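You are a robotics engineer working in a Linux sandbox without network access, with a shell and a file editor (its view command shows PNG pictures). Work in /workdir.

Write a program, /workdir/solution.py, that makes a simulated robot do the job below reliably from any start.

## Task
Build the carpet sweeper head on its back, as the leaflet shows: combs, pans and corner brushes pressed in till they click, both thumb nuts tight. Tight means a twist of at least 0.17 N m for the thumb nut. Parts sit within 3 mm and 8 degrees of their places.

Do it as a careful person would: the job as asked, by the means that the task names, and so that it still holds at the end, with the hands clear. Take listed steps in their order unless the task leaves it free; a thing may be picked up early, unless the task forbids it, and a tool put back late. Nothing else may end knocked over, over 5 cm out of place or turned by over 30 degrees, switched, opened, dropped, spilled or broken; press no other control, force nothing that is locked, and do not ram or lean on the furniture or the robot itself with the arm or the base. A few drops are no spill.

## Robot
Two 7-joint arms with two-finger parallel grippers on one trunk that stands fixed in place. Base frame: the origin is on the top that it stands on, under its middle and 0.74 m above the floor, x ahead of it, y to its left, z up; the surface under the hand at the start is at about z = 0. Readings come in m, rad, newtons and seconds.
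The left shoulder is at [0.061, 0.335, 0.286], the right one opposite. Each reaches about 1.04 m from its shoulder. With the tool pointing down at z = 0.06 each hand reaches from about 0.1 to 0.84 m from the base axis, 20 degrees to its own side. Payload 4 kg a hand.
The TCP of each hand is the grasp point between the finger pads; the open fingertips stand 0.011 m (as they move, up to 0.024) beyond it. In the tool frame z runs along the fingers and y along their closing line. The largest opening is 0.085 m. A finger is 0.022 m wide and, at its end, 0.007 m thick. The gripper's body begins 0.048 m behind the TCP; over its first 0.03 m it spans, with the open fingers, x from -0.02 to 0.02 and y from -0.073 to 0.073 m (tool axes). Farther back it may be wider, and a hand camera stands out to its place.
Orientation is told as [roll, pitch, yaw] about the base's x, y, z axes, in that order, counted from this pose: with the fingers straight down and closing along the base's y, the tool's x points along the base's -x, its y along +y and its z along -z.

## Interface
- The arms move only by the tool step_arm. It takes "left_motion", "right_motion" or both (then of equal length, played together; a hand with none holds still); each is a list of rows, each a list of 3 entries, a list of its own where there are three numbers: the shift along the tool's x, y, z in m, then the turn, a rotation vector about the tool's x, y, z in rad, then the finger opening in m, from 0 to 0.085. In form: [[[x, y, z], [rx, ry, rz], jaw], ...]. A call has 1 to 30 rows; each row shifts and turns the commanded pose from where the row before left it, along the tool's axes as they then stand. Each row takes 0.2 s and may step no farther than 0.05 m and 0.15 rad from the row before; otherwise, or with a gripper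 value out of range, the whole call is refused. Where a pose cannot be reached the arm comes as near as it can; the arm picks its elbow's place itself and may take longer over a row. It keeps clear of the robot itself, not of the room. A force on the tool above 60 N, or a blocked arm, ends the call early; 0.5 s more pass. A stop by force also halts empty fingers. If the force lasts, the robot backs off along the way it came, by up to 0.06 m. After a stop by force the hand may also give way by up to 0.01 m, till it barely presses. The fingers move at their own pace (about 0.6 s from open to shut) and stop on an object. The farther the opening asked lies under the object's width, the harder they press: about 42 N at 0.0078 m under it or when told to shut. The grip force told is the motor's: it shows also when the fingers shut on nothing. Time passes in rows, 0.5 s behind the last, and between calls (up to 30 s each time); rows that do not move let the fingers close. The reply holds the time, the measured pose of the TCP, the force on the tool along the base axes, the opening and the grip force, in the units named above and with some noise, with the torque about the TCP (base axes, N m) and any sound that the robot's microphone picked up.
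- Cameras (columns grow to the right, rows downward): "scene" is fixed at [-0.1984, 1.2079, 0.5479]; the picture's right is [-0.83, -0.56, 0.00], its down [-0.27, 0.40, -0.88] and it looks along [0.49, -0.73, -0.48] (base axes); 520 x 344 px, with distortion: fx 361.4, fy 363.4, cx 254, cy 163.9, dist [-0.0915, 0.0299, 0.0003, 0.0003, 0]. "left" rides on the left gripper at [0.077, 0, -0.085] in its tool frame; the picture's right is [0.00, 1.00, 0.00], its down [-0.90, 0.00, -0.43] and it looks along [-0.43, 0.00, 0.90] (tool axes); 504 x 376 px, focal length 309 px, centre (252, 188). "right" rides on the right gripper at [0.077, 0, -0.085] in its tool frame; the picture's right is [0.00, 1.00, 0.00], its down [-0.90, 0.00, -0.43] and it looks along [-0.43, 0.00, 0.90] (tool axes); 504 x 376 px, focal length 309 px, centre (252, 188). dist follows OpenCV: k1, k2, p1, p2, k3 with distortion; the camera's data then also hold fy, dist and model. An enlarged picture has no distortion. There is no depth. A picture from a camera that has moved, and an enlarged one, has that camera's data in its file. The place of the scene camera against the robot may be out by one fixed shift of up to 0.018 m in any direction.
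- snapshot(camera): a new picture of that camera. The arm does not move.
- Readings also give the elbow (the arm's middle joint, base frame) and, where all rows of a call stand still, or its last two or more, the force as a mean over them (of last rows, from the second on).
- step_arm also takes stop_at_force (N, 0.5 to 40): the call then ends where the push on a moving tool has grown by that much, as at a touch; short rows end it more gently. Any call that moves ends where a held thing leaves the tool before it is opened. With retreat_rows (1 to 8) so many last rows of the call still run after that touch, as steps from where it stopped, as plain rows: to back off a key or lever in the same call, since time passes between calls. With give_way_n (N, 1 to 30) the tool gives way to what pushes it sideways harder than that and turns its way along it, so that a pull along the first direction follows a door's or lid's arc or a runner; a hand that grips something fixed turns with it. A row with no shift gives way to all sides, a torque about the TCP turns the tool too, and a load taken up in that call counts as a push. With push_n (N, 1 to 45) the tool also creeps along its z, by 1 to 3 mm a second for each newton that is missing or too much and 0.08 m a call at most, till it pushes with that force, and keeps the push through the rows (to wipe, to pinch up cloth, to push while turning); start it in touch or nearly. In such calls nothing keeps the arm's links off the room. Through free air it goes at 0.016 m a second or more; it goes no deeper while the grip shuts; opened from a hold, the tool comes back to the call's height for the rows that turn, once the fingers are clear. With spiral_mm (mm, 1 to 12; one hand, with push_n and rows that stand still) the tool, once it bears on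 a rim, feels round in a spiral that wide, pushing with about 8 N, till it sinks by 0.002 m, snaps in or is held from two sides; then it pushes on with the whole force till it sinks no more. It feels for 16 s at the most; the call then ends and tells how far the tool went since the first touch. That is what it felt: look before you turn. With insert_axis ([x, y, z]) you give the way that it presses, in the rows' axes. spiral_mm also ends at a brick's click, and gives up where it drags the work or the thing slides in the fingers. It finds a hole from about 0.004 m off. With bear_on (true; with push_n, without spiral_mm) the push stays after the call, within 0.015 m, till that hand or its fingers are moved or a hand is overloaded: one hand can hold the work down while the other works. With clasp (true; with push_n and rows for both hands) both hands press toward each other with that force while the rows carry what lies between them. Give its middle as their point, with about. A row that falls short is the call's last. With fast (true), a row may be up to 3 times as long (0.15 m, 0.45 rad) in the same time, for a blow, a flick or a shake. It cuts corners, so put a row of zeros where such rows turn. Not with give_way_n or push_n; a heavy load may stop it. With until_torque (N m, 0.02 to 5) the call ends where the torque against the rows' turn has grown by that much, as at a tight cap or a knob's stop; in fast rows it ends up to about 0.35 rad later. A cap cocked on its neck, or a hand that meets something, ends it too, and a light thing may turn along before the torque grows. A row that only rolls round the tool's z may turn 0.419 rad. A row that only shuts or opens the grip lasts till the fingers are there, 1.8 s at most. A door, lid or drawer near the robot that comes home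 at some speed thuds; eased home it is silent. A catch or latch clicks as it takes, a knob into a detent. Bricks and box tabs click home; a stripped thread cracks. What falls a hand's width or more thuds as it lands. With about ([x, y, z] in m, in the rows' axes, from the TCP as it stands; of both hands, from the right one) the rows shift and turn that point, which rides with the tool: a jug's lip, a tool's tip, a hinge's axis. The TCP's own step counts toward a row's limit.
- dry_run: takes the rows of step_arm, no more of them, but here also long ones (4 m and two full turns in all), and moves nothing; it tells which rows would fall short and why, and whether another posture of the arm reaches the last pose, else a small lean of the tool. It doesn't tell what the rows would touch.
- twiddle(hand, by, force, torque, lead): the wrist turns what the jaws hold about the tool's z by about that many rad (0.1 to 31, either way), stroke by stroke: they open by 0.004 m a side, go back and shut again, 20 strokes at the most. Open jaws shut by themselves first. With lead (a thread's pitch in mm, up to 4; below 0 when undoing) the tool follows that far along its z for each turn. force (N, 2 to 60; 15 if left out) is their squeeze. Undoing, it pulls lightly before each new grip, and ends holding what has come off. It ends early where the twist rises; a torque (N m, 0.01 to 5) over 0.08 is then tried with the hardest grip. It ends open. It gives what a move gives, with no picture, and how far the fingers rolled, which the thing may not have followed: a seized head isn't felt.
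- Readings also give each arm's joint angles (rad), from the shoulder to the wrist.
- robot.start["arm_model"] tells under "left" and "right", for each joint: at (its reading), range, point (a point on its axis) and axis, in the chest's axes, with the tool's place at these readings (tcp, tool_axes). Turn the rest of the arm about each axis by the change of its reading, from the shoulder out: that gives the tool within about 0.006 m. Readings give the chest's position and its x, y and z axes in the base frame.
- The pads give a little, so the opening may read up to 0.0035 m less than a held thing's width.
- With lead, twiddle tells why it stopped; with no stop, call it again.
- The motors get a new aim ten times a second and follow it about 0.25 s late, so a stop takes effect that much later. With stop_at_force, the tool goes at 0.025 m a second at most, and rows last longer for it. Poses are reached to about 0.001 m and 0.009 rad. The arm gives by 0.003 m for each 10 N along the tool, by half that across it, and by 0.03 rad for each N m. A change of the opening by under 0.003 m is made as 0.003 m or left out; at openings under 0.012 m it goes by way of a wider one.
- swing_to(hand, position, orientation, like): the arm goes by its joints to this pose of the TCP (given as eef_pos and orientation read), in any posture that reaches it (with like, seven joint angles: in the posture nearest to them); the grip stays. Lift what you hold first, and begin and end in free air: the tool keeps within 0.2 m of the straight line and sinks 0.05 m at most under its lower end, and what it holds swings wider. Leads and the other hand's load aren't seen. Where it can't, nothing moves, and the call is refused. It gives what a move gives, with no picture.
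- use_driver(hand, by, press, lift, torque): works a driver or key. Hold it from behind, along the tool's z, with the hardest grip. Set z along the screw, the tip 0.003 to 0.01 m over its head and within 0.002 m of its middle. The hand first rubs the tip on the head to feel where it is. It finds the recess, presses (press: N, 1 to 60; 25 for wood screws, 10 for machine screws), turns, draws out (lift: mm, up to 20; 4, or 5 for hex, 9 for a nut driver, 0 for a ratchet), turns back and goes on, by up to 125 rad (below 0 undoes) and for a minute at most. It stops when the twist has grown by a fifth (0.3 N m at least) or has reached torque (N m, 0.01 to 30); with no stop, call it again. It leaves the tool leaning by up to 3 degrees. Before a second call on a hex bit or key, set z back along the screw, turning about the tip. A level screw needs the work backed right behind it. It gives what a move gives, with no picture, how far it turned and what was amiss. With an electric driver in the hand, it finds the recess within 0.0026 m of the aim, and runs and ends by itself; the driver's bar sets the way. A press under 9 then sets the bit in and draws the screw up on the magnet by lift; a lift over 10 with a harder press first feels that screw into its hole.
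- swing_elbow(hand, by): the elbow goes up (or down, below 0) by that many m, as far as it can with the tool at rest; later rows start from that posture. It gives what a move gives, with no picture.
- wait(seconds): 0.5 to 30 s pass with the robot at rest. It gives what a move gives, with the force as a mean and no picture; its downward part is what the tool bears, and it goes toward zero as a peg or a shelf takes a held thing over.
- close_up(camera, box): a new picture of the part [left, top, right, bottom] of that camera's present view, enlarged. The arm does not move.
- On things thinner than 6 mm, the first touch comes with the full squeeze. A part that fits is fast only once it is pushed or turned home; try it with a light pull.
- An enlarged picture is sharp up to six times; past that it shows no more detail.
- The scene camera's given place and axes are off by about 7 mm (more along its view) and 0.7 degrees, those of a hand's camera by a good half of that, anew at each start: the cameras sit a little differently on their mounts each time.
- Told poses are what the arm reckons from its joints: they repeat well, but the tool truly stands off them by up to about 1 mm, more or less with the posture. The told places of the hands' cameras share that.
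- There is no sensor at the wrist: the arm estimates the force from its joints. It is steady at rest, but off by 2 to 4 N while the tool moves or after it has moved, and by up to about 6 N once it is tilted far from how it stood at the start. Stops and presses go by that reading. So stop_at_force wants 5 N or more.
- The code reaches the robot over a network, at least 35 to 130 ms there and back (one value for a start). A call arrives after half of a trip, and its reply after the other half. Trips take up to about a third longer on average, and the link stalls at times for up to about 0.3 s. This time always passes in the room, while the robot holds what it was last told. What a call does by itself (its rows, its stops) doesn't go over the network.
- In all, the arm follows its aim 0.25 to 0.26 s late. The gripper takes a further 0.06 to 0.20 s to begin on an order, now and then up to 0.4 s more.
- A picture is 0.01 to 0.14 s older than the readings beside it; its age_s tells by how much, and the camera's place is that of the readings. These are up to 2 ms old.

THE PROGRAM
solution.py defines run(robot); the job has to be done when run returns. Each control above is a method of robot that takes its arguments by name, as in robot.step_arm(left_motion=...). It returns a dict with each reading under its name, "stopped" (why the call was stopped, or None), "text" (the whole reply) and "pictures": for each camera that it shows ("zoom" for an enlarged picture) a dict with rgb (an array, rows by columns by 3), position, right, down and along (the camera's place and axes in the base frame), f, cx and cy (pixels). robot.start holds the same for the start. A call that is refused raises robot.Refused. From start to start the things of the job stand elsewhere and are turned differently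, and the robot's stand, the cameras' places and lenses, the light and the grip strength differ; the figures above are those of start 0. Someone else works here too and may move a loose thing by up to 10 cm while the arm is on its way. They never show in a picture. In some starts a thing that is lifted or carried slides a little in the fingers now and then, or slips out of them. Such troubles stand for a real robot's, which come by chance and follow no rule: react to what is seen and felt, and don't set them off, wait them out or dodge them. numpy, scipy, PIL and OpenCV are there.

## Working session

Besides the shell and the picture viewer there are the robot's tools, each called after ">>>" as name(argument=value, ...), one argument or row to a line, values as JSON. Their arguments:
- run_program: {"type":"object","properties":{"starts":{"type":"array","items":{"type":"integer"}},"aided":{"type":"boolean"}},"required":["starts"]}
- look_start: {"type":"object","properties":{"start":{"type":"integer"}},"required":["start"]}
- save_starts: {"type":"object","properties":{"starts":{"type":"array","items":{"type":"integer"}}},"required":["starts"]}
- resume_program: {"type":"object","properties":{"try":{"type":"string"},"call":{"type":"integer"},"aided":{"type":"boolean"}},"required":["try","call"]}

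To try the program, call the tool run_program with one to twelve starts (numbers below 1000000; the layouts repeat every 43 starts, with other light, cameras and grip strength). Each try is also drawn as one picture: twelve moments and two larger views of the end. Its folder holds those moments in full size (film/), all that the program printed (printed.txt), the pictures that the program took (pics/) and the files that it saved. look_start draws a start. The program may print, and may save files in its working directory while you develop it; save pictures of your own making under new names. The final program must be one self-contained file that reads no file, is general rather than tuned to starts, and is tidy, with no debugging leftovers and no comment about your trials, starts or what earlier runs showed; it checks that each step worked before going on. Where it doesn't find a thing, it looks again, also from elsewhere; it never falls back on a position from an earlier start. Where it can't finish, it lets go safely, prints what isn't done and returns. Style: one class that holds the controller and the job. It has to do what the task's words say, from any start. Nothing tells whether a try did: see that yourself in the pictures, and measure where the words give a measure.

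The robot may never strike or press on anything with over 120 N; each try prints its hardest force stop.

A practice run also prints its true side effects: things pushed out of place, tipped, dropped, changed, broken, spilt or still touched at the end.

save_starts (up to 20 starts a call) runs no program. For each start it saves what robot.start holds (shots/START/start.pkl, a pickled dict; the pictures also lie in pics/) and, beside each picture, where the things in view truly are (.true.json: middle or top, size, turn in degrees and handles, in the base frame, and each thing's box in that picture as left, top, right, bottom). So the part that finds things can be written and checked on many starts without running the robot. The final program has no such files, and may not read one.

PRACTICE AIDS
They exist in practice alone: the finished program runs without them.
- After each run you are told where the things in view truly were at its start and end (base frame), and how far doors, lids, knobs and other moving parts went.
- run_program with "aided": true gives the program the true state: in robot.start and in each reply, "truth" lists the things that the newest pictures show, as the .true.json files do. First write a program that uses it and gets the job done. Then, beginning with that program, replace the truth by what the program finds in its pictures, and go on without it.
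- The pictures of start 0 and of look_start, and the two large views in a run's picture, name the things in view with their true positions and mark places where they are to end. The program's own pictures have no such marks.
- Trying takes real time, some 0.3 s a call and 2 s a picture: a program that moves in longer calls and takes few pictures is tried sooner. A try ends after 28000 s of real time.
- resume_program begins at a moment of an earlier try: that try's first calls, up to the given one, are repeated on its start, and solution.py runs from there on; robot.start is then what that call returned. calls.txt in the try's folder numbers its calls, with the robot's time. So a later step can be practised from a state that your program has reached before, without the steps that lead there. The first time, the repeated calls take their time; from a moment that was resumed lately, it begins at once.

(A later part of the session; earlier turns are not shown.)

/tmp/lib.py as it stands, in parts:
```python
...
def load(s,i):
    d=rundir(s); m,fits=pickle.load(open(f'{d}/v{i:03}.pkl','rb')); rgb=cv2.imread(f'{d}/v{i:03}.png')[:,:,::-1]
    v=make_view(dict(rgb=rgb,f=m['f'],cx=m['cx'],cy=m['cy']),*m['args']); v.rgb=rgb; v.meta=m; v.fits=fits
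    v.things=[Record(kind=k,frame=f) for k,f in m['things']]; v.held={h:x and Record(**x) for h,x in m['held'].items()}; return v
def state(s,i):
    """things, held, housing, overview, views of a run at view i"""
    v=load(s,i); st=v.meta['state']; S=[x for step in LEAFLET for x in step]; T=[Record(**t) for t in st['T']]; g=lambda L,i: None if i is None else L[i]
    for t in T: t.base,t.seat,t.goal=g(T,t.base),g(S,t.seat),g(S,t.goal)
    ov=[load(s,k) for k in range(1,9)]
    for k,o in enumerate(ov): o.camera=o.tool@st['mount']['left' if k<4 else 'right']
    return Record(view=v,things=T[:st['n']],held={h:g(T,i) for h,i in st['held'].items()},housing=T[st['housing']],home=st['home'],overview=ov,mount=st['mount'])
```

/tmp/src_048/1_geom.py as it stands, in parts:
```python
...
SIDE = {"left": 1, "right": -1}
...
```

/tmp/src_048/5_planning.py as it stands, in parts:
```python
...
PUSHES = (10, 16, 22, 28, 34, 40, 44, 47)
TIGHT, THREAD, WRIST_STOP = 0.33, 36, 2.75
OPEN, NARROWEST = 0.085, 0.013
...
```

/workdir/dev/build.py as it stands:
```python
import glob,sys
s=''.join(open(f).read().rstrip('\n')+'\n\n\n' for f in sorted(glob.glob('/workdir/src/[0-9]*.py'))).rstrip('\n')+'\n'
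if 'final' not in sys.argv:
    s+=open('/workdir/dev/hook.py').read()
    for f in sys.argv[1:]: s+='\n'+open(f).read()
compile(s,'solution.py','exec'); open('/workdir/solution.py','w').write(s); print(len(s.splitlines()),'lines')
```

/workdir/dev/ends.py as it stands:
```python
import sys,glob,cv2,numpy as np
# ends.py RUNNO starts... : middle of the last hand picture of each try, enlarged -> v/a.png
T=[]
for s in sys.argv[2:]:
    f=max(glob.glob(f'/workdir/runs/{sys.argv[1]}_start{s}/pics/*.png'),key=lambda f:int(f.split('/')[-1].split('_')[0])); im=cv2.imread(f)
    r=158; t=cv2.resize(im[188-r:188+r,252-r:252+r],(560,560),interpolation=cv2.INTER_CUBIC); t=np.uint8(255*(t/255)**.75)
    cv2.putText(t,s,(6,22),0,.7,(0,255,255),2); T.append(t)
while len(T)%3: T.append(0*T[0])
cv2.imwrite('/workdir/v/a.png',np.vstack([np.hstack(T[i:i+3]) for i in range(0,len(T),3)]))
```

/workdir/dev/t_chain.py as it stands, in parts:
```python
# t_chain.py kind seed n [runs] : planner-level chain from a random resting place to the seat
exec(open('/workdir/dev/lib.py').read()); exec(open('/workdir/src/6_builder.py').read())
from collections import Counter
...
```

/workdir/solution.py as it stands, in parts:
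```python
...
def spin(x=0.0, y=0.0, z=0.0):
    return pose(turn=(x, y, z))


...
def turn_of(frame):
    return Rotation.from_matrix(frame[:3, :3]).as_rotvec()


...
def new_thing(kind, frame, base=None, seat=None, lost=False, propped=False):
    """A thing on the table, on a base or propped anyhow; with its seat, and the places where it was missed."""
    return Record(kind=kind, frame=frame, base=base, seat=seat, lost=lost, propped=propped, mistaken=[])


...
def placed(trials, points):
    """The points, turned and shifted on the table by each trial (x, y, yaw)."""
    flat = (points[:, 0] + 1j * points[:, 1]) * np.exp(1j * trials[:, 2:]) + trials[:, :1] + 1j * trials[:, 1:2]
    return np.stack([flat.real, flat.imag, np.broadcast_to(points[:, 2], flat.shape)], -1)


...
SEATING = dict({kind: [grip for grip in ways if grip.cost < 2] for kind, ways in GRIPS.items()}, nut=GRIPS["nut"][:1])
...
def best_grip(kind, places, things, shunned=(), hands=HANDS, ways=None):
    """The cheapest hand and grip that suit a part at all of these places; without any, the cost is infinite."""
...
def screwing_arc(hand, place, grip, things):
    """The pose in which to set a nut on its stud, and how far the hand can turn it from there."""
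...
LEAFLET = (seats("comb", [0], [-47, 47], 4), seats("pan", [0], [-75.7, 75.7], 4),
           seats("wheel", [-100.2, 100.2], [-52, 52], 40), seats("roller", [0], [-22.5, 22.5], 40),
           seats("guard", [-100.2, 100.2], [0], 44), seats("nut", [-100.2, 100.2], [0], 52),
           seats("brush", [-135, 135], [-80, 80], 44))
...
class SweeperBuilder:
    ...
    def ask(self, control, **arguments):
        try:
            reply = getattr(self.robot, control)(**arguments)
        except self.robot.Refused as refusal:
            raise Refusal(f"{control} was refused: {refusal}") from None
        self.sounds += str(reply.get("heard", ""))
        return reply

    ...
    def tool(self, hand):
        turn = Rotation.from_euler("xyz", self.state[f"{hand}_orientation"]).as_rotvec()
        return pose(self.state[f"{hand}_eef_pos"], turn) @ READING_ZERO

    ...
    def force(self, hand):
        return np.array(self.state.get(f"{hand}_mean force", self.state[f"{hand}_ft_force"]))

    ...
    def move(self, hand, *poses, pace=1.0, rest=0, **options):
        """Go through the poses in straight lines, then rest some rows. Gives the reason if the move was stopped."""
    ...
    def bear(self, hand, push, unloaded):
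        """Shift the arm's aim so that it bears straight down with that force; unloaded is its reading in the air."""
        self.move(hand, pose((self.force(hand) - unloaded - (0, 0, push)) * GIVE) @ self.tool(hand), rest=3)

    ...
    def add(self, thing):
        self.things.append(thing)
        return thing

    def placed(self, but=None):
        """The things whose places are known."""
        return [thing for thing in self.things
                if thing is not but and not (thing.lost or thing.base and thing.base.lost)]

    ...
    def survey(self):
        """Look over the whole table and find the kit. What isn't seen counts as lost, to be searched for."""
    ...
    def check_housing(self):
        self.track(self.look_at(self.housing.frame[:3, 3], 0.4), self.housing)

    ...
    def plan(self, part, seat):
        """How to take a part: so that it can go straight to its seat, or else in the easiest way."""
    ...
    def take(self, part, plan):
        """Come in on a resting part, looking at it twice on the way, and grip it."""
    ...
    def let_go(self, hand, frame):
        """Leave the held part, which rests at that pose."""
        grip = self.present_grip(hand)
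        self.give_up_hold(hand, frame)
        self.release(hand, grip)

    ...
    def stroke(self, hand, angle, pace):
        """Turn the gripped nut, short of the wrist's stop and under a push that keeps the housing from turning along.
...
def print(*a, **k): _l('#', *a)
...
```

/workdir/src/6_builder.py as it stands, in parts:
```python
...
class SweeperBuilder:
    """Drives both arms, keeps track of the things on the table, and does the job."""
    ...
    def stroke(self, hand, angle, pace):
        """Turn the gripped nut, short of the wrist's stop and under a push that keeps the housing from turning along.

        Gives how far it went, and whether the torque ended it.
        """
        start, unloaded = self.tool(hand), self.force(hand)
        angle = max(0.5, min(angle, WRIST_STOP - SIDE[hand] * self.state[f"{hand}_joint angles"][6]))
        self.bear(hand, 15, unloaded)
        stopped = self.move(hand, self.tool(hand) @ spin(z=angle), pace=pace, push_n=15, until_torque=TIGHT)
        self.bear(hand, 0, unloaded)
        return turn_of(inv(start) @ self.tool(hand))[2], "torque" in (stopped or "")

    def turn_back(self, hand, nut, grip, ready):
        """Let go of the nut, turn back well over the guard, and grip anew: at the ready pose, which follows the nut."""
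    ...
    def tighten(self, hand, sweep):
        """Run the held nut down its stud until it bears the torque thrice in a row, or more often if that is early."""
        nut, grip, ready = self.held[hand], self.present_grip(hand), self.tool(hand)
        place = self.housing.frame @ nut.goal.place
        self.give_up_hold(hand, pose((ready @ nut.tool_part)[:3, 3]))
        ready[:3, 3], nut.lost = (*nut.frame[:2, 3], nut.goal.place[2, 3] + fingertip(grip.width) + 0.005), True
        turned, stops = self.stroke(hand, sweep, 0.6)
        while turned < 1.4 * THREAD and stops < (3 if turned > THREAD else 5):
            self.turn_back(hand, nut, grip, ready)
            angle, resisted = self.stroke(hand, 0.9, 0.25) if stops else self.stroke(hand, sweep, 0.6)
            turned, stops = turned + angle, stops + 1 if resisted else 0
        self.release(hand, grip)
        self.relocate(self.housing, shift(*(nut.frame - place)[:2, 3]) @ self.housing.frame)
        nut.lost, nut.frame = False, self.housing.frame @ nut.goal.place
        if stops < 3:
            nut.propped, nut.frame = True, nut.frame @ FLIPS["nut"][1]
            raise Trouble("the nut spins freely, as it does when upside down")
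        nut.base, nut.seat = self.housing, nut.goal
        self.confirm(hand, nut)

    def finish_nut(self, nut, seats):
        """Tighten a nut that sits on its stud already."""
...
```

View /workdir/v/e1.png

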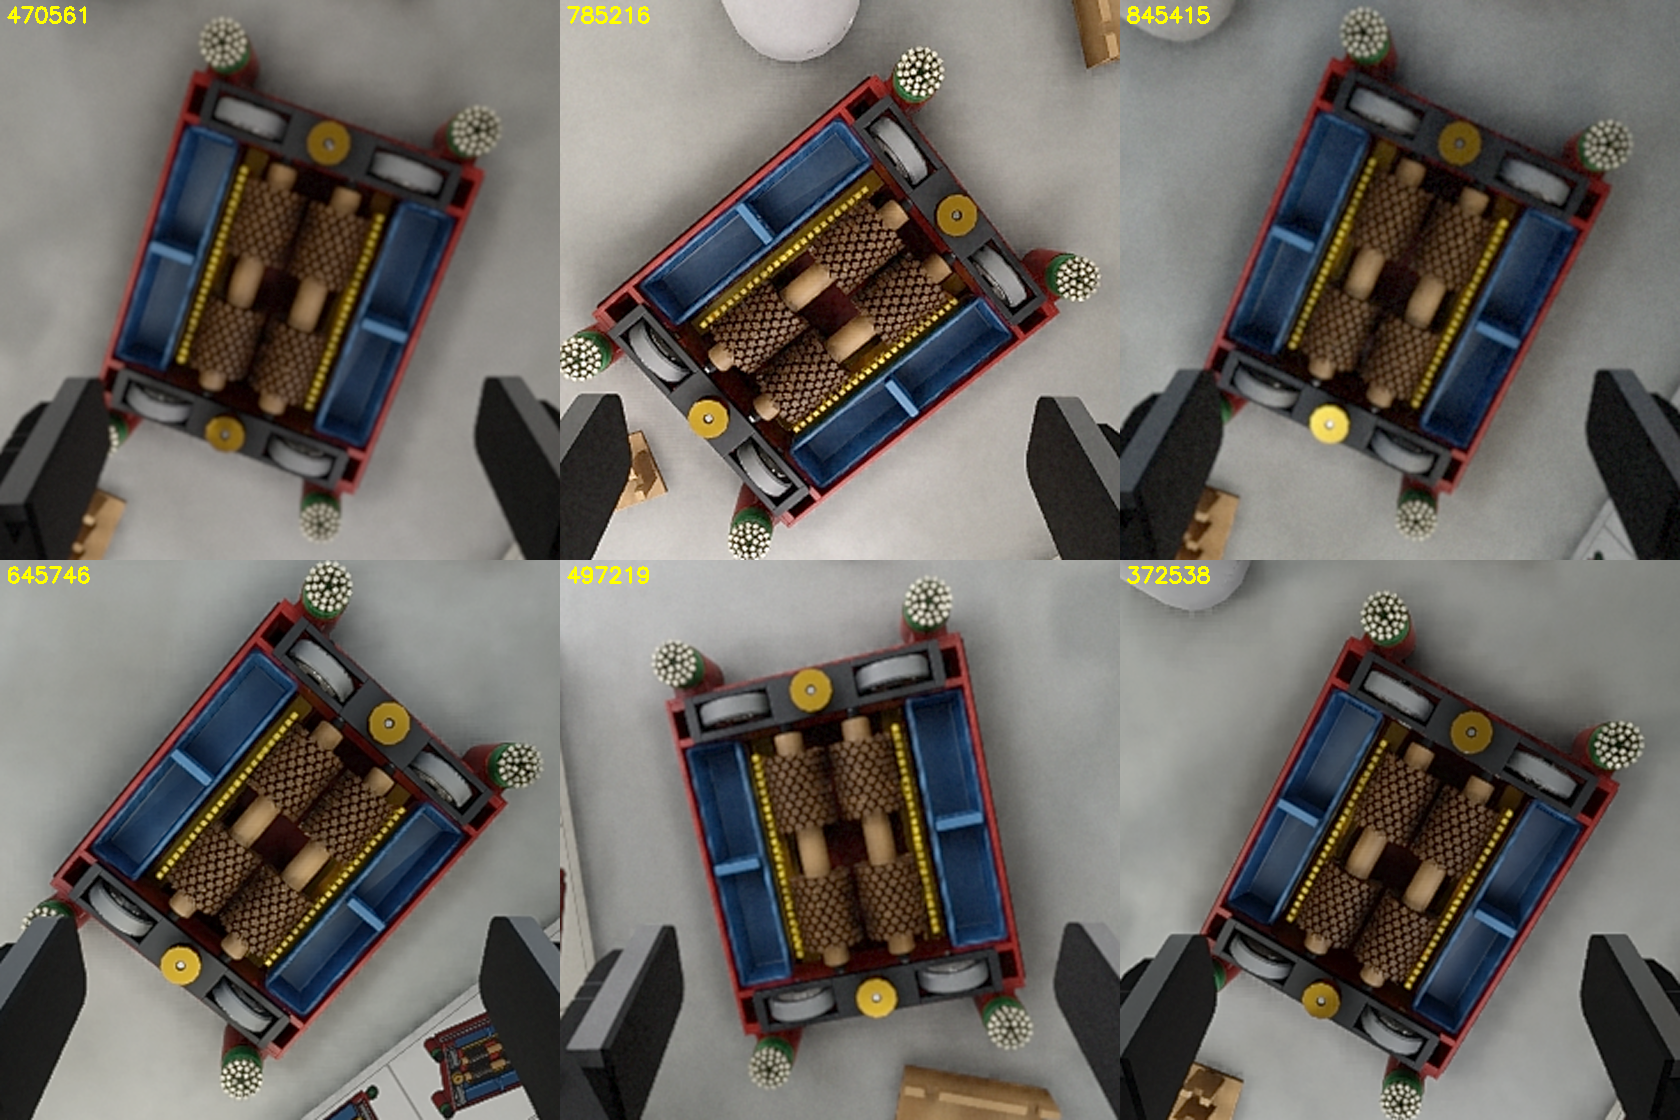

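View /workdir/v/e2.png

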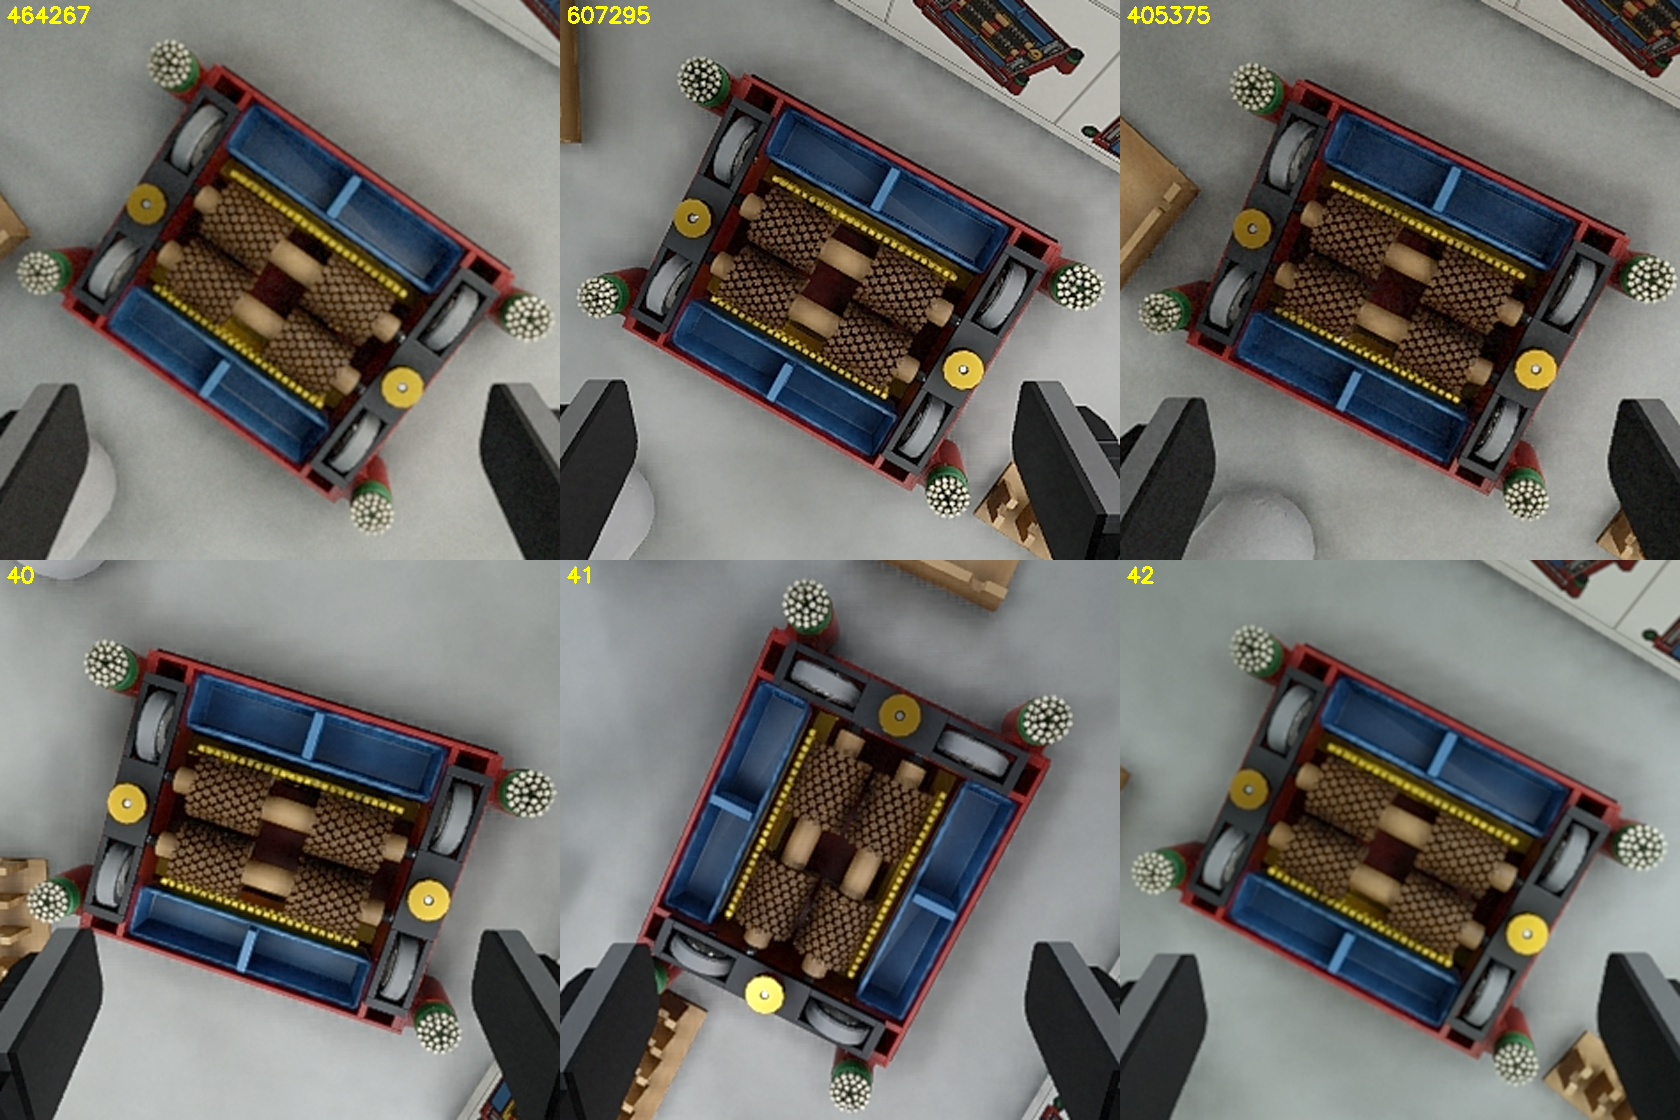

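```bash
cd /workdir; md5sum solution.py /tmp/final_048.py; cp /tmp/final_048.py final_048.py; tail -3 runs/048_start42/calls.txt
python3 - <<'E'
import pickle
m,_=pickle.load(open('/workdir/runs/047_start191/v132.pkl','rb'))
print([t for t in m['truth'] if t['name'] in('thumb nut','wheel guard')][1:3])
E
cat > dev/x_twist.py <<'E'
def _show(b,hand,tag):
    b.ask('snapshot',camera=hand); T=b.robot.truth; H=[t for t in T if t['name']=='sweeper housing']
    print('ST',tag,'H',H and H[0]['yaw'],*[f"{t['name'][-5:]}{[round(x*1e3) for x in t['centre']]} top{t['foot_top_z'][1]*1e3:.0f} y{t['yaw']:.0f} t{t.get('tilt')}" for t in T if t['name'] in('thumb nut','wheel guard')])
def _curve(b,hand,step,count,most):
    u=b.force(hand); b.bear(hand,15,u); t0=b.tool(hand); q0=b.state[hand+'_torque'][2]; L=[]
    for k in range(count):
        b.move(hand,b.tool(hand)@spin(z=step),pace=.25,rest=2); q=b.state[hand+'_torque'][2]-q0
        L.append((round(float(np.degrees(turn_of(inv(t0)@b.tool(hand))[2]))),round(q,2)))
        if abs(q)>most: break
    b.bear(hand,0,u); print('CURVE',step,round(q0,2),L)
def _dev(b):
    b.survey(); b.things=[t for t in b.things if t.kind in('robot','housing','leaflet','wall','fence','rack','cradle') and not t.lost]; b.check_housing()
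    for step in LEAFLET:
        for seat in step: b.add(new_thing(seat.kind,b.housing.frame@seat.place,b.housing,seat))
    for nut in sorted([t for t in b.things if t.kind=='nut'],key=lambda t:t.frame[1,3]):
        others=b.placed(nut); plan=best_grip('nut',[nut.frame],others,[],ways=SEATING['nut']); hand=plan.hand
        frame,sweep=screwing_arc(hand,nut.frame,plan.grip,others)
        b.take(nut,Record(hand=hand,grip=plan.grip,frames=[frame@spin(z=0)])); _show(b,hand,'gripped')
        for tq in (0.17,0.17,0.33):
            globals()['TIGHT']=tq; a,r=b.stroke(hand,.9,.25); print('STROKE',tq,round(float(np.degrees(a))),r); _show(b,hand,f'after {tq}')
        _curve(b,hand,-.05,12,1); _show(b,hand,'undone')
        _curve(b,hand,.05,45,.6); _show(b,hand,'redone')
        b.let_go(hand,b.housing.frame@nut.seat.place); nut.base=b.housing; b.check_housing()
E
python3 dev/build.py dev/x_twist.py
```

```text
24ece1621e9d357eb75425f003f3ae67  solution.py
24ece1621e9d357eb75425f003f3ae67  /tmp/final_048.py
987 1700.3 s snapshot
988 1701.8 s dry_run
989 1706.8 s step_arm
[{'name': 'wheel guard', 'centre': [0.372, 0.137, 0.048], 'size': [0.029, 0.166, 0.008], 'yaw': 180.0, 'tilt': 0, 'foot_top_z': [0.044, 0.052]}, {'name': 'thumb nut', 'centre': [0.372, 0.137, 0.057], 'size': [0.025, 0.025, 0.01], 'yaw': 151.0, 'tilt': 0, 'foot_top_z': [0.052, 0.062]}]
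2234 lines
```

>>> resume_program(
  try="/workdir/runs/048_start42",
  call=989,
  aided=true,
)

```text
start 42: the program ran to its end; ended at 1989 s after 189 calls; force stops 0; side effects: none; picture: runs/049_start42/film.png
truly, at the start (base frame, m): sweeper housing middle [0.309, 0.234, 0.03], turned -91.0 degrees; brush roller middle [0.176, 0.542, 0.028], turned -94.0 degrees; wheel guard middle [0.404, -0.009, 0.004], turned -79.0 degrees; brush roller middle [0.248, 0.537, 0.028], turned -94.0 degrees; wheel guard middle [0.423, -0.101, 0.004], turned 78.0 degrees; sweeper wheel middle [0.254, 0.034, 0.03], turned -96.0 degrees; sweeper wheel middle [0.249, -0.018, 0.03], turned -96.0 degrees; sweeper wheel middle [0.244, -0.07, 0.03], turned -96.0 degrees; sweeper wheel middle [0.237, -0.121, 0.03], turned -96.0 degrees; brush comb middle [0.457, 0.327, 0.019], turned -97.0 degrees; dust pan middle [0.332, 0.596, 0.02], turned -89.0 degrees; thumb nut middle [0.455, 0.168, 0.005], turned -109.0 degrees; brush comb middle [0.556, -0.068, 0.005], turned 95.0 degrees; dust pan middle [0.564, 0.578, 0.02], turned 97.0 degrees; corner brush middle [0.355, -0.221, 0.01], turned 175.0 degrees; corner brush middle [0.283, -0.216, 0.01], turned -94.0 degrees
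truly, at the end (base frame, m): sweeper housing middle [0.318, 0.241, 0.03], turned -85.0 degrees; brush roller middle [0.341, 0.243, 0.04], turned 95.0 degrees; wheel guard middle [0.325, 0.141, 0.048], turned -86.0 degrees; brush roller middle [0.295, 0.238, 0.04], turned 95.0 degrees; wheel guard middle [0.31, 0.34, 0.048], turned 94.0 degrees; sweeper wheel middle [0.274, 0.138, 0.04], turned -85.0 degrees; sweeper wheel middle [0.362, 0.344, 0.04], turned -86.0 degrees; sweeper wheel middle [0.258, 0.336, 0.04], turned -86.0 degrees; sweeper wheel middle [0.378, 0.145, 0.04], turned -85.0 degrees; brush comb middle [0.365, 0.245, 0.023], turned 95.0 degrees; dust pan middle [0.243, 0.235, 0.024], turned -85.0 degrees; thumb nut middle [0.31, 0.341, 0.057], turned -7.0 degrees; brush comb middle [0.271, 0.237, 0.023], turned -85.0 degrees; dust pan middle [0.394, 0.247, 0.024], turned 95.0 degrees; thumb nut middle [0.326, 0.141, 0.057], turned -123.0 degrees; corner brush middle [0.249, 0.1, 0.054], turned -126.0 degrees
op52 y95 t0 b nut[311, 341, 57] top63 y29 t0 b nut[331, 142, 57] top63 y-122 t0
# CURVE 0.05 -0.01 [(3, 0.01), (6, 0.08), (8, 0.05), (11, 0.01), (14, -0.08), (17, 0.11), (20, 0.16), (23, 0.19), (25, 0.27), (28, 0.29), (31, 0.43), (34, 0.59), (36, 0.5), (39, 0.71)]
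# ST redone H -85.0 guard[326, 141, 48] top52 y-86 t0 guard[310, 340, 49] top53 y94 t0 b nut[311, 341, 58] top63 y-8 t0 b nut[326, 141, 57] top63 y-123 t0
 real 843
```

```bash
cd /workdir; cp final_048.py solution.py; md5sum solution.py; grep "^# " runs/049_start42/log.txt | cut -c1-700
```

```text
24ece1621e9d357eb75425f003f3ae67  solution.py
# ST gripped H -85.0 guard[330, 142, 48] top53 y-86 t0 guard[311, 340, 48] top52 y95 t0 b nut[312, 340, 57] top63 y-3 t0 b nut[329, 141, 58] top63 y-27 t0
# STROKE 0.17 9 True
# ST after 0.17 H -85.0 guard[330, 142, 48] top53 y-86 t0 guard[311, 340, 48] top52 y95 t0 b nut[312, 340, 57] top63 y-3 t0 b nut[329, 141, 58] top63 y-26 t0
# STROKE 0.17 1 True
# ST after 0.17 H -85.0 guard[330, 142, 48] top53 y-86 t0 guard[311, 340, 48] top52 y95 t0 b nut[311, 340, 57] top63 y-3 t0 b nut[329, 141, 58] top63 y-26 t0
# STROKE 0.33 1 True
# ST after 0.33 H -85.0 guard[330, 142, 48] top53 y-86 t0 guard[311, 339, 48] top52 y95 t0 b nut[311, 340, 57] top63 y-3 t0 b nut[329, 141, 58] top63 y-27 t0
# CURVE -0.05 0.01 [(-3, -0.05), (-5, -0.12), (-8, -0.03), (-11, -0.09), (-14, -0.04), (-17, -0.05), (-20, -0.02), (-23, -0.02), (-26, -0.04), (-28, -0.06), (-31, -0.08), (-34, -0.05)]
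# ST undone H -85.0 guard[328, 140, 48] top52 y-85 t0 guard[311, 340, 48] top52 y95 t0 b nut[311, 340, 57] top62 y-3 t0 b nut[329, 141, 58] top63 y6 t0
# CURVE 0.05 -0.01 [(3, -0.03), (6, 0.04), (8, 0.09), (11, 0.1), (14, 0.1), (17, 0.09), (20, 0.09), (23, 0.12), (25, 0.08), (29, 0.14), (31, 0.09), (34, 0.08), (37, 0.11), (40, 0.12), (43, 0.13), (46, 0.17), (48, 0.19), (52, 0.2), (54, 0.15), (57, 0.16), (60, 0.12), (63, 0.1), (66, 0.03), (68, 0.08), (71, 0.11), (74, 0.08), (77, 0.12), (80, 0.09), (83, 0.07), (86, 0.09), (89, 0.11), (91, 0.08), (94, 0.1), (97, 0.1), (100, 0.01), (103, -0.01), (105, -0.03), (109, -0.02), (111, 0.09), (114, 0.06), (117, 0.01), (120, 0.05), (122, 0.07), (126, 0.05), (129, 0.06)]
# ST redone H -85.0 guard[329, 141, 48] top52 y-85 t0 guard[311, 340, 48] top52 y95 t0 b nut[311, 340, 57] top63 y-3 t0 b nut[329, 141, 57] top63 y-122 t0
# ST gripped H -85.0 guard[329, 141, 48] top52 y-85 t0 guard[311, 340, 48] top52 y95 t0 b nut[311, 340, 57] top63 y-2 t0 b nut[329, 141, 57] top63 y-122 t0
# STROKE 0.17 15 True
# ST after 0.17 H -85.0 guard[329, 140, 48] top52 y-85 t0 guard[310, 340, 48] top52 y95 t0 b nut[311, 340, 57] top63 y-3 t0 b nut[330, 141, 57] top63 y-122 t0
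# STROKE 0.17 0 True
# ST after 0.17 H -85.0 guard[329, 141, 48] top52 y-85 t0 guard[310, 340, 48] top52 y95 t0 b nut[311, 340, 57] top63 y-4 t0 b nut[330, 141, 57] top63 y-122 t0
# STROKE 0.33 1 True
# ST after 0.33 H -84.0 guard[330, 141, 48] top52 y-85 t0 guard[311, 340, 48] top52 y95 t0 b nut[311, 341, 57] top63 y-4 t0 b nut[331, 141, 57] top63 y-122 t0
# CURVE -0.05 -0.06 [(-2, -0.19), (-5, -0.04), (-8, 0.01), (-11, 0.1), (-14, 0.17), (-17, 0.36), (-20, 0.36), (-23, 0.32), (-26, 0.33), (-29, 0.26), (-31, 0.18), (-34, 0.0)]
# ST undone H -84.0 guard[330, 141, 48] top52 y-85 t0 guard[311, 340, 48] top52 y95 t0 b nut[311, 341, 57] top63 y29 t0 b nut[331, 142, 57] top63 y-122 t0
# CURVE 0.05 -0.01 [(3, 0.01), (6, 0.08), (8, 0.05), (11, 0.01), (14, -0.08), (17, 0.11), (20, 0.16), (23, 0.19), (25, 0.27), (28, 0.29), (31, 0.43), (34, 0.59), (36, 0.5), (39, 0.71)]
# ST redone H -85.0 guard[326, 141, 48] top52 y-86 t0 guard[310, 340, 49] top53 y94 t0 b nut[311, 341, 58] top63 y-8 t0 b nut[326, 141, 57] top63 y-123 t0
```

```bash
cd /workdir && python3 - <<'E'
p='src/6_builder.py'; s=open(p).read()
def rep(old,new):
    global s
    assert s.count(old)==1,old; s=s.replace(old,new)
rep('''angle = max(0.5, min(angle, WRIST_STOP - SIDE[hand] * self.state[f"{hand}_joint angles"][6]))''',
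    '''angle = min(angle, max(0.5, WRIST_STOP - SIDE[hand] * self.state[f"{hand}_joint angles"][6]))''')
rep('''        """Run the held nut down its stud until it bears the torque thrice in a row, or more often if that is early."""
''','''        """Run the held nut down its stud until it bears the torque thrice in a row, or more often if that is early.

        Before that it is undone a little once, so that a guard which it has jammed askew can drop flat.
        """
''')
rep('''        turned, stops = self.stroke(hand, sweep, 0.6)
        while turned < 1.4 * THREAD and stops < (3 if turned > THREAD else 5):
            self.turn_back(hand, nut, grip, ready)
''','''        (turned, stops), eased = self.stroke(hand, sweep, 0.6), False
        while turned < 1.4 * THREAD and stops < (3 if turned > THREAD else 5):
            if stops == 2 and not eased:
                self.turn_back(hand, nut, grip, ready @ spin(z=EASING))
                turned, stops, eased = turned + self.stroke(hand, -EASING, 0.25)[0], 0, True
            else:
                self.turn_back(hand, nut, grip, ready)
''')
open(p,'w').write(s)
p='src/5_planning.py'; s=open(p).read()
rep("TIGHT, THREAD, WRIST_STOP = 0.33, 36, 2.75","TIGHT, THREAD, EASING, WRIST_STOP = 0.33, 36, 0.6, 2.75")
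open(p,'w').write(s)
E
cat > dev/x_ease.py <<'E'
def _show(b,hand,tag):
    b.ask('snapshot',camera=hand); T=b.robot.truth; H=[t for t in T if t['name']=='sweeper housing']
    print('ST',tag,'H',H and H[0]['yaw'],*[f"{t['name'][-5:]}{[round(x*1e3) for x in t['centre']]} top{t['foot_top_z'][1]*1e3:.0f} y{t['yaw']:.0f}" for t in T if t['name'] in('thumb nut','wheel guard')])
_stroke=SweeperBuilder.stroke
def _st(b,hand,angle,pace):
    r=_stroke(b,hand,angle,pace); _show(b,hand,f'{angle:.1f}->{r[0]:.2f} {r[1]}'); return r
SweeperBuilder.stroke=_st
def _dev(b):
    b.survey(); b.things=[t for t in b.things if t.kind in('robot','housing','leaflet','wall','fence','rack','cradle') and not t.lost]; b.check_housing()
    for step in LEAFLET:
        for seat in step: b.add(new_thing(seat.kind,b.housing.frame@seat.place,b.housing,seat))
    for nut in sorted([t for t in b.things if t.kind=='nut'],key=lambda t:t.frame[1,3]):
        seat,nut.seat=nut.seat,None; b.finish_nut(nut,[seat]); print('DONE',nut.seat is seat)
E
python3 dev/build.py dev/x_ease.py
```

```text
2231 lines
```

>>> resume_program(
  try="/workdir/runs/048_start42",
  call=989,
  aided=true,
)

```text
start 42: the program ran to its end; ended at 1977 s after 193 calls; force stops 0; side effects: none; picture: runs/050_start42/film.png
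truly, at the start (base frame, m): sweeper housing middle [0.309, 0.234, 0.03], turned -91.0 degrees; brush roller middle [0.176, 0.542, 0.028], turned -94.0 degrees; wheel guard middle [0.404, -0.009, 0.004], turned -79.0 degrees; brush roller middle [0.248, 0.537, 0.028], turned -94.0 degrees; wheel guard middle [0.423, -0.101, 0.004], turned 78.0 degrees; sweeper wheel middle [0.254, 0.034, 0.03], turned -96.0 degrees; sweeper wheel middle [0.249, -0.018, 0.03], turned -96.0 degrees; sweeper wheel middle [0.244, -0.07, 0.03], turned -96.0 degrees; sweeper wheel middle [0.237, -0.121, 0.03], turned -96.0 degrees; brush comb middle [0.457, 0.327, 0.019], turned -97.0 degrees; dust pan middle [0.332, 0.596, 0.02], turned -89.0 degrees; thumb nut middle [0.455, 0.168, 0.005], turned -109.0 degrees; brush comb middle [0.556, -0.068, 0.005], turned 95.0 degrees; dust pan middle [0.564, 0.578, 0.02], turned 97.0 degrees; corner brush middle [0.355, -0.221, 0.01], turned 175.0 degrees; corner brush middle [0.283, -0.216, 0.01], turned -94.0 degrees
truly, at the end (base frame, m): sweeper housing middle [0.325, 0.241, 0.03], turned -82.0 degrees; brush roller middle [0.347, 0.244, 0.04], turned 98.0 degrees; wheel guard middle [0.34, 0.143, 0.048], turned -83.0 degrees; brush roller middle [0.303, 0.237, 0.04], turned 98.0 degrees; wheel guard middle [0.31, 0.339, 0.048], turned 98.0 degrees; sweeper wheel middle [0.287, 0.135, 0.04], turned -82.0 degrees; sweeper wheel middle [0.362, 0.346, 0.04], turned -82.0 degrees; sweeper wheel middle [0.259, 0.332, 0.04], turned -82.0 degrees; sweeper wheel middle [0.39, 0.149, 0.04], turned -81.0 degrees; brush comb middle [0.371, 0.248, 0.023], turned 98.0 degrees; dust pan middle [0.25, 0.23, 0.024], turned -82.0 degrees; thumb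 nut middle [0.311, 0.34, 0.057], turned -7.0 degrees; brush comb middle [0.278, 0.234, 0.023], turned -82.0 degrees; dust pan middle [0.4, 0.252, 0.024], turned 98.0 degrees; thumb nut middle [0.339, 0.142, 0.058], turned -26.0 degrees; corner brush middle [0.265, 0.096, 0.054], turned -122.0 degrees
, 48] top53 y-83 guard[310, 339, 48] top52 y98 b nut[310, 340, 57] top62 y-7 b nut[339, 142, 58] top63 y-26
# ST 0.9->0.34 True H -82.0 guard[340, 143, 48] top53 y-83 guard[310, 339, 48] top52 y98 b nut[311, 340, 57] top62 y-7 b nut[339, 142, 58] top63 y-26
# ST 0.9->0.36 True H -82.0 guard[340, 143, 48] top53 y-83 guard[310, 339, 48] top52 y98 b nut[311, 340, 57] top62 y-7 b nut[339, 142, 58] top63 y-26
# DONE True
 real 588
```

```bash
cd /workdir; cp final_048.py solution.py; grep "^# " runs/050_start42/log.txt | cut -c1-220; tail -2 runs/050_start42/log.txt | cut -c1-200
```

```text
# ST 2.4->0.19 True H -85.0 guard[330, 142, 48] top53 y-86 guard[311, 340, 48] top52 y95 b nut[312, 341, 57] top63 y-3 b nut[330, 141, 58] top63 y-28
# ST 0.9->0.21 True H -85.0 guard[330, 142, 48] top53 y-86 guard[311, 339, 48] top52 y95 b nut[312, 340, 57] top63 y-3 b nut[329, 141, 58] top63 y-29
# ST -0.6->-0.45 True H -85.0 guard[330, 141, 48] top53 y-86 guard[311, 339, 48] top52 y95 b nut[312, 340, 57] top63 y-3 b nut[329, 141, 58] top63 y-26
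# ST 2.4->0.04 True H -85.0 guard[330, 141, 48] top53 y-86 guard[311, 339, 48] top52 y95 b nut[312, 340, 57] top62 y-3 b nut[329, 141, 58] top63 y-28
# ST 0.9->0.19 True H -85.0 guard[330, 141, 48] top53 y-86 guard[311, 339, 48] top52 y95 b nut[311, 340, 57] top63 y-3 b nut[329, 141, 58] top63 y-28
# ST 0.9->0.19 True H -85.0 guard[330, 142, 48] top53 y-86 guard[311, 339, 48] top52 y95 b nut[311, 340, 57] top63 y-2 b nut[330, 141, 58] top63 y-28
# ST 0.9->0.22 True H -85.0 guard[330, 141, 48] top53 y-86 guard[310, 339, 48] top52 y95 b nut[311, 340, 57] top63 y-2 b nut[330, 141, 58] top63 y-29
# ST 0.9->0.21 True H -85.0 guard[330, 141, 48] top53 y-86 guard[310, 339, 48] top52 y95 b nut[311, 339, 57] top63 y-2 b nut[329, 140, 58] top63 y-29
# DONE True
# ST 2.4->0.28 True H -84.0 guard[333, 142, 48] top53 y-85 guard[310, 339, 48] top52 y96 b nut[310, 340, 57] top63 y-4 b nut[332, 141, 58] top63 y-28
# ST 0.9->0.30 True H -84.0 guard[333, 142, 48] top53 y-85 guard[310, 339, 48] top52 y96 b nut[311, 340, 57] top63 y-4 b nut[332, 141, 58] top63 y-28
# ST -0.6->-0.29 True H -84.0 guard[331, 142, 48] top53 y-86 guard[310, 339, 48] top52 y95 b nut[311, 340, 57] top63 y-5 b nut[331, 141, 58] top63 y-29
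# ST 2.4->0.03 True H -82.0 guard[339, 143, 48] top53 y-83 guard[310, 340, 48] top52 y98 b nut[310, 340, 57] top62 y-7 b nut[339, 142, 58] top63 y-26
# ST 0.9->0.33 True H -82.0 guard[339, 143, 48] top53 y-83 guard[309, 339, 48] top52 y98 b nut[310, 340, 57] top62 y-7 b nut[339, 142, 58] top63 y-26
# ST 0.9->0.34 True H -82.0 guard[339, 143, 48] top53 y-83 guard[310, 339, 48] top52 y98 b nut[310, 340, 57] top62 y-7 b nut[339, 142, 58] top63 y-26
# ST 0.9->0.34 True H -82.0 guard[340, 143, 48] top53 y-83 guard[310, 339, 48] top52 y98 b nut[311, 340, 57] top62 y-7 b nut[339, 142, 58] top63 y-26
# ST 0.9->0.36 True H -82.0 guard[340, 143, 48] top53 y-83 guard[310, 339, 48] top52 y98 b nut[311, 340, 57] top62 y-7 b nut[339, 142, 58] top63 y-26
# DONE True
# DONE True
END 588 cpu 71
```

```bash
cd /workdir; md5sum solution.py final_048.py; diff /tmp/src_048/6_builder.py src/6_builder.py; awk '/ST gripped/{c++} c>=1' runs/049_start42/log.txt | grep "_curve" | awk 'NR<=14 || (NR>=62 && NR<=76)' | cut -c1-130
```

```text
24ece1621e9d357eb75425f003f3ae67  solution.py
24ece1621e9d357eb75425f003f3ae67  final_048.py
709c709
<         angle = max(0.5, min(angle, WRIST_STOP - SIDE[hand] * self.state[f"{hand}_joint angles"][6]))
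---
>         angle = min(angle, max(0.5, WRIST_STOP - SIDE[hand] * self.state[f"{hand}_joint angles"][6]))
728c728,731
<         """Run the held nut down its stud until it bears the torque thrice in a row, or more often if that is early."""
---
>         """Run the held nut down its stud until it bears the torque thrice in a row, or more often if that is early.
> 
>         Before that it is undone a little once, so that a guard which it has jammed askew can drop flat.
>         """
733c736
<         turned, stops = self.stroke(hand, sweep, 0.6)
---
>         (turned, stops), eased = self.stroke(hand, sweep, 0.6), False
735c738,742
<             self.turn_back(hand, nut, grip, ready)
---
>             if stops == 2 and not eased:
>                 self.turn_back(hand, nut, grip, ready @ spin(z=EASING))
>                 turned, stops, eased = turned + self.stroke(hand, -EASING, 0.25)[0], 0, True
>             else:
>                 self.turn_back(hand, nut, grip, ready)
c58 t1809 r _dev/_curve/bear n4 [329.  141.3  78.3] F [-3.3, -5.44, 10.35] o23.2 g50 
c59 t1811 r _dev/_curve n4 [328.9 141.3  78.3] F [-4.27, -4.55, 10.84] o23.2 g50 
c60 t1812 r _dev/_curve n4 [329.  141.3  78.3] F [-3.85, -4.79, 10.3] o23.2 g50 
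c61 t1814 r _dev/_curve n4 [329.  141.3  78.3] F [-3.15, -4.66, 12.08] o23.2 g50 
c62 t1815 r _dev/_curve n4 [329.  141.3  78.3] F [-3.66, -4.62, 11.01] o23.2 g50 
c63 t1816 r _dev/_curve n4 [329.  141.3  78.3] F [-3.88, -4.45, 11.82] o23.2 g50 
c64 t1818 r _dev/_curve n4 [329.  141.3  78.3] F [-3.3, -4.86, 10.89] o23.2 g49 
c65 t1819 r _dev/_curve n4 [329.  141.3  78.3] F [-3.97, -5.36, 9.73] o23.2 g50 
c66 t1820 r _dev/_curve n4 [328.9 141.3  78.3] F [-3.72, -4.0, 10.26] o23.2 g50 
c67 t1822 r _dev/_curve n4 [328.9 141.3  78.3] F [-2.3, -4.81, 11.08] o23.2 g50 
c68 t1823 r _dev/_curve n4 [328.9 141.3  78.3] F [-3.72, -5.58, 11.35] o23.2 g50 
c69 t1824 r _dev/_curve n4 [328.9 141.3  78.3] F [-3.69, -5.4, 10.61] o23.2 g50 
c70 t1826 r _dev/_curve n4 [328.9 141.3  78.3] F [-2.71, -5.63, 11.08] o23.2 g50 
c71 t1827 r _dev/_curve/bear n4 [328.9 141.3  78.3] F [-1.04, -3.53, 3.88] o23.2 g50 
c153 t1941 l _dev/_curve/bear n4 [311.7 341.2  78.5] F [-3.75, -0.77, 14.25] o23.2 g50 
c154 t1942 l _dev/_curve n4 [311.7 341.2  78.4] F [-2.55, -0.77, 13.2] o23.2 g50 
c155 t1944 l _dev/_curve n4 [311.6 341.2  78.4] F [-3.0, -0.93, 14.28] o23.2 g50 
c156 t1945 l _dev/_curve n4 [311.6 341.2  78.3] F [-4.28, -1.67, 13.08] o23.2 g50 
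c157 t1946 l _dev/_curve n4 [311.6 341.2  78.3] F [-3.13, -0.53, 12.88] o23.2 g50 
c158 t1948 l _dev/_curve n4 [311.3 341.3  78.3] F [-3.28, -1.19, 13.86] o23.2 g50 
c159 t1949 l _dev/_curve n4 [311.3 341.2  78.3] F [-3.1, -0.96, 12.94] o23.2 g50 
c160 t1950 l _dev/_curve n4 [311.2 341.2  78.3] F [-2.2, -2.43, 13.18] o23.2 g50 
c161 t1952 l _dev/_curve n4 [311.2 341.3  78.3] F [-3.18, -1.82, 13.35] o23.2 g50 
c162 t1953 l _dev/_curve n4 [311.1 341.3  78.3] F [-2.05, -0.86, 13.4] o23.2 g50 
c163 t1954 l _dev/_curve n4 [311.1 341.3  78.3] F [-1.17, -1.59, 12.31] o23.2 g50 
c164 t1956 l _dev/_curve n4 [311.1 341.2  78.3] F [-1.9, -2.26, 14.26] o23.2 g50 
c165 t1957 l _dev/_curve n4 [311.  341.2  78.3] F [-2.4, -1.9, 12.92] o23.2 g50 
c166 t1959 l _dev/_curve/bear n4 [311.  341.2  78.3] F [0.12, -2.48, 0.27] o23.2 g50 
c168 t1961 l _dev/_curve/bear n4 [311.  341.2  78.3] F [-2.54, -1.83, 20.02] o23.2 g50 
```

```bash
cd /workdir && cp /tmp/src_048/*.py src/ && python3 dev/build.py final && cmp solution.py final_048.py && echo "src == final_048"
for s in 645746 785216 470561; do echo $s $(grep snapshot runs/048_start$s/calls.txt | tail -1); done
cat > /tmp/peek.py <<'E'
def run(robot):
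    for t in robot.start["truth"]:
        if t["name"] in ("thumb nut", "wheel guard", "corner brush"):
            print(t["name"], t["centre"], t["foot_top_z"], t.get("tilt"))
E
```

```text
2147 lines
src == final_048
645746 975 1779.9 s snapshot
785216 1021 1869.2 s snapshot
470561 993 1718.0 s snapshot
```

```bash
cd /workdir && cp /tmp/peek.py solution.py
```

```text
(no output)
```

>>> resume_program(
  try="/workdir/runs/048_start645746",
  call=975,
  aided=true,
)

```text
start 645746: the program ran to its end; ended at 1780 s after 0 calls; force stops 0; side effects: none; picture: runs/051_start645746/film.png
truly, at the start (base frame, m): sweeper housing middle [0.316, 0.23, 0.03], turned -91.0 degrees; brush roller middle [0.146, 0.533, 0.028], turned -58.0 degrees; wheel guard middle [0.411, 0.016, 0.004], turned 78.0 degrees; brush roller middle [0.207, 0.571, 0.028], turned -58.0 degrees; wheel guard middle [0.396, -0.087, 0.004], turned -91.0 degrees; sweeper wheel middle [0.154, 0.015, 0.03], turned -60.0 degrees; sweeper wheel middle [0.18, -0.03, 0.03], turned -60.0 degrees; sweeper wheel middle [0.206, -0.075, 0.03], turned -60.0 degrees; sweeper wheel middle [0.231, -0.12, 0.03], turned -60.0 degrees; brush comb middle [0.452, 0.34, 0.019], turned -83.0 degrees; dust pan middle [0.356, 0.527, 0.02], turned -124.0 degrees; thumb nut middle [0.31, -0.149, 0.005], turned -132.0 degrees; brush comb middle [0.462, 0.151, 0.019], turned -86.0 degrees; dust pan middle [0.521, 0.609, 0.02], turned 126.0 degrees; thumb nut middle [0.638, -0.025, 0.005], turned -8.0 degrees; corner brush middle [0.119, 0.171, 0.01], turned -113.0 degrees
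truly, at the end (base frame, m): sweeper housing middle [0.327, 0.23, 0.03], turned -80.0 degrees; brush roller middle [0.349, 0.233, 0.04], turned 100.0 degrees; wheel guard middle [0.309, 0.328, 0.048], turned 100.0 degrees; brush roller middle [0.305, 0.225, 0.04], turned 100.0 degrees; wheel guard middle [0.344, 0.131, 0.048], turned -80.0 degrees; sweeper wheel middle [0.293, 0.121, 0.04], turned -80.0 degrees; sweeper wheel middle [0.396, 0.14, 0.04], turned 100.0 degrees; sweeper wheel middle [0.36, 0.337, 0.04], turned 100.0 degrees; sweeper wheel middle [0.258, 0.319, 0.04], turned 100.0 degrees; brush comb middle [0.373, 0.238, 0.023], turned -80.0 degrees; dust pan middle [0.252, 0.216, 0.024], turned -80.0 degrees; thumb nut middle [0.309, 0.328, 0.057], turned 38.0 degrees; brush comb middle [0.28, 0.221, 0.023], turned -80.0 degrees; dust pan middle [0.401, 0.243, 0.024], turned 100.0 degrees; thumb nut middle [0.345, 0.131, 0.057], turned 146.0 degrees; corner brush middle [0.224, 0.348, 0.054], turned -124.0 degrees
wheel guard [0.309, 0.328, 0.048] [0.044, 0.052] 0
wheel guard [0.344, 0.131, 0.048] [0.044, 0.052] 0
thumb nut [0.309, 0.328, 0.057] [0.052, 0.062] 0
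thumb nut [0.345, 0.131, 0.057] [0.052, 0.062] 0
corner brush [0.224, 0.348, 0.054] [0.044, 0.064] 0
```

>>> resume_program(
  try="/workdir/runs/048_start785216",
  call=1021,
  aided=true,
)

```text
start 785216: the program ran to its end; ended at 1869 s after 0 calls; force stops 0; side effects: none; picture: runs/052_start785216/film.png
truly, at the start (base frame, m): sweeper housing middle [0.243, 0.234, 0.03], turned -89.0 degrees; brush roller middle [0.178, 0.581, 0.028], turned -112.0 degrees; wheel guard middle [0.597, -0.072, 0.004], turned 146.0 degrees; wheel guard middle [0.436, -0.047, 0.004], turned -92.0 degrees; sweeper wheel middle [0.251, 0.024, 0.03], turned -109.0 degrees; sweeper wheel middle [0.234, -0.025, 0.03], turned -109.0 degrees; sweeper wheel middle [0.218, -0.074, 0.03], turned -109.0 degrees; sweeper wheel middle [0.2, -0.123, 0.03], turned -109.0 degrees; brush comb middle [0.435, 0.353, 0.005], turned -78.0 degrees; dust pan middle [0.377, 0.562, 0.02], turned -102.0 degrees; thumb nut middle [0.393, 0.013, 0.005], turned -100.0 degrees; brush comb middle [0.437, 0.152, 0.005], turned -113.0 degrees; dust pan middle [0.563, 0.575, 0.02], turned -131.0 degrees; thumb nut middle [0.436, -0.228, 0.005], turned 80.0 degrees; corner brush middle [0.376, -0.109, 0.01], turned -150.0 degrees; corner brush middle [0.318, -0.178, 0.01], turned -69.0 degrees
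truly, at the end (base frame, m): sweeper housing middle [0.243, 0.216, 0.03], turned -89.0 degrees; brush roller middle [0.22, 0.216, 0.04], turned 91.0 degrees; wheel guard middle [0.241, 0.317, 0.048], turned -89.0 degrees; brush roller middle [0.265, 0.217, 0.04], turned 91.0 degrees; wheel guard middle [0.245, 0.116, 0.048], turned -89.0 degrees; sweeper wheel middle [0.297, 0.117, 0.04], turned -88.0 degrees; sweeper wheel middle [0.193, 0.115, 0.04], turned -88.0 degrees; sweeper wheel middle [0.189, 0.315, 0.04], turned -89.0 degrees; sweeper wheel middle [0.293, 0.317, 0.04], turned -89.0 degrees; brush comb middle [0.29, 0.217, 0.023], turned 91.0 degrees; dust pan middle [0.319, 0.218, 0.024], turned -89.0 degrees; thumb nut middle [0.245, 0.116, 0.057], turned 18.0 degrees; brush comb middle [0.196, 0.215, 0.023], turned 91.0 degrees; dust pan middle [0.167, 0.215, 0.024], turned 91.0 degrees; thumb nut middle [0.241, 0.316, 0.057], turned -103.0 degrees; corner brush middle [0.326, 0.083, 0.054], turned -150.0 degrees
wheel guard [0.241, 0.317, 0.048] [0.044, 0.052] 0
wheel guard [0.245, 0.116, 0.048] [0.044, 0.052] 0
thumb nut [0.245, 0.116, 0.057] [0.052, 0.063] 0
thumb nut [0.241, 0.316, 0.057] [0.052, 0.063] 0
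corner brush [0.326, 0.083, 0.054] [0.044, 0.064] 0
```

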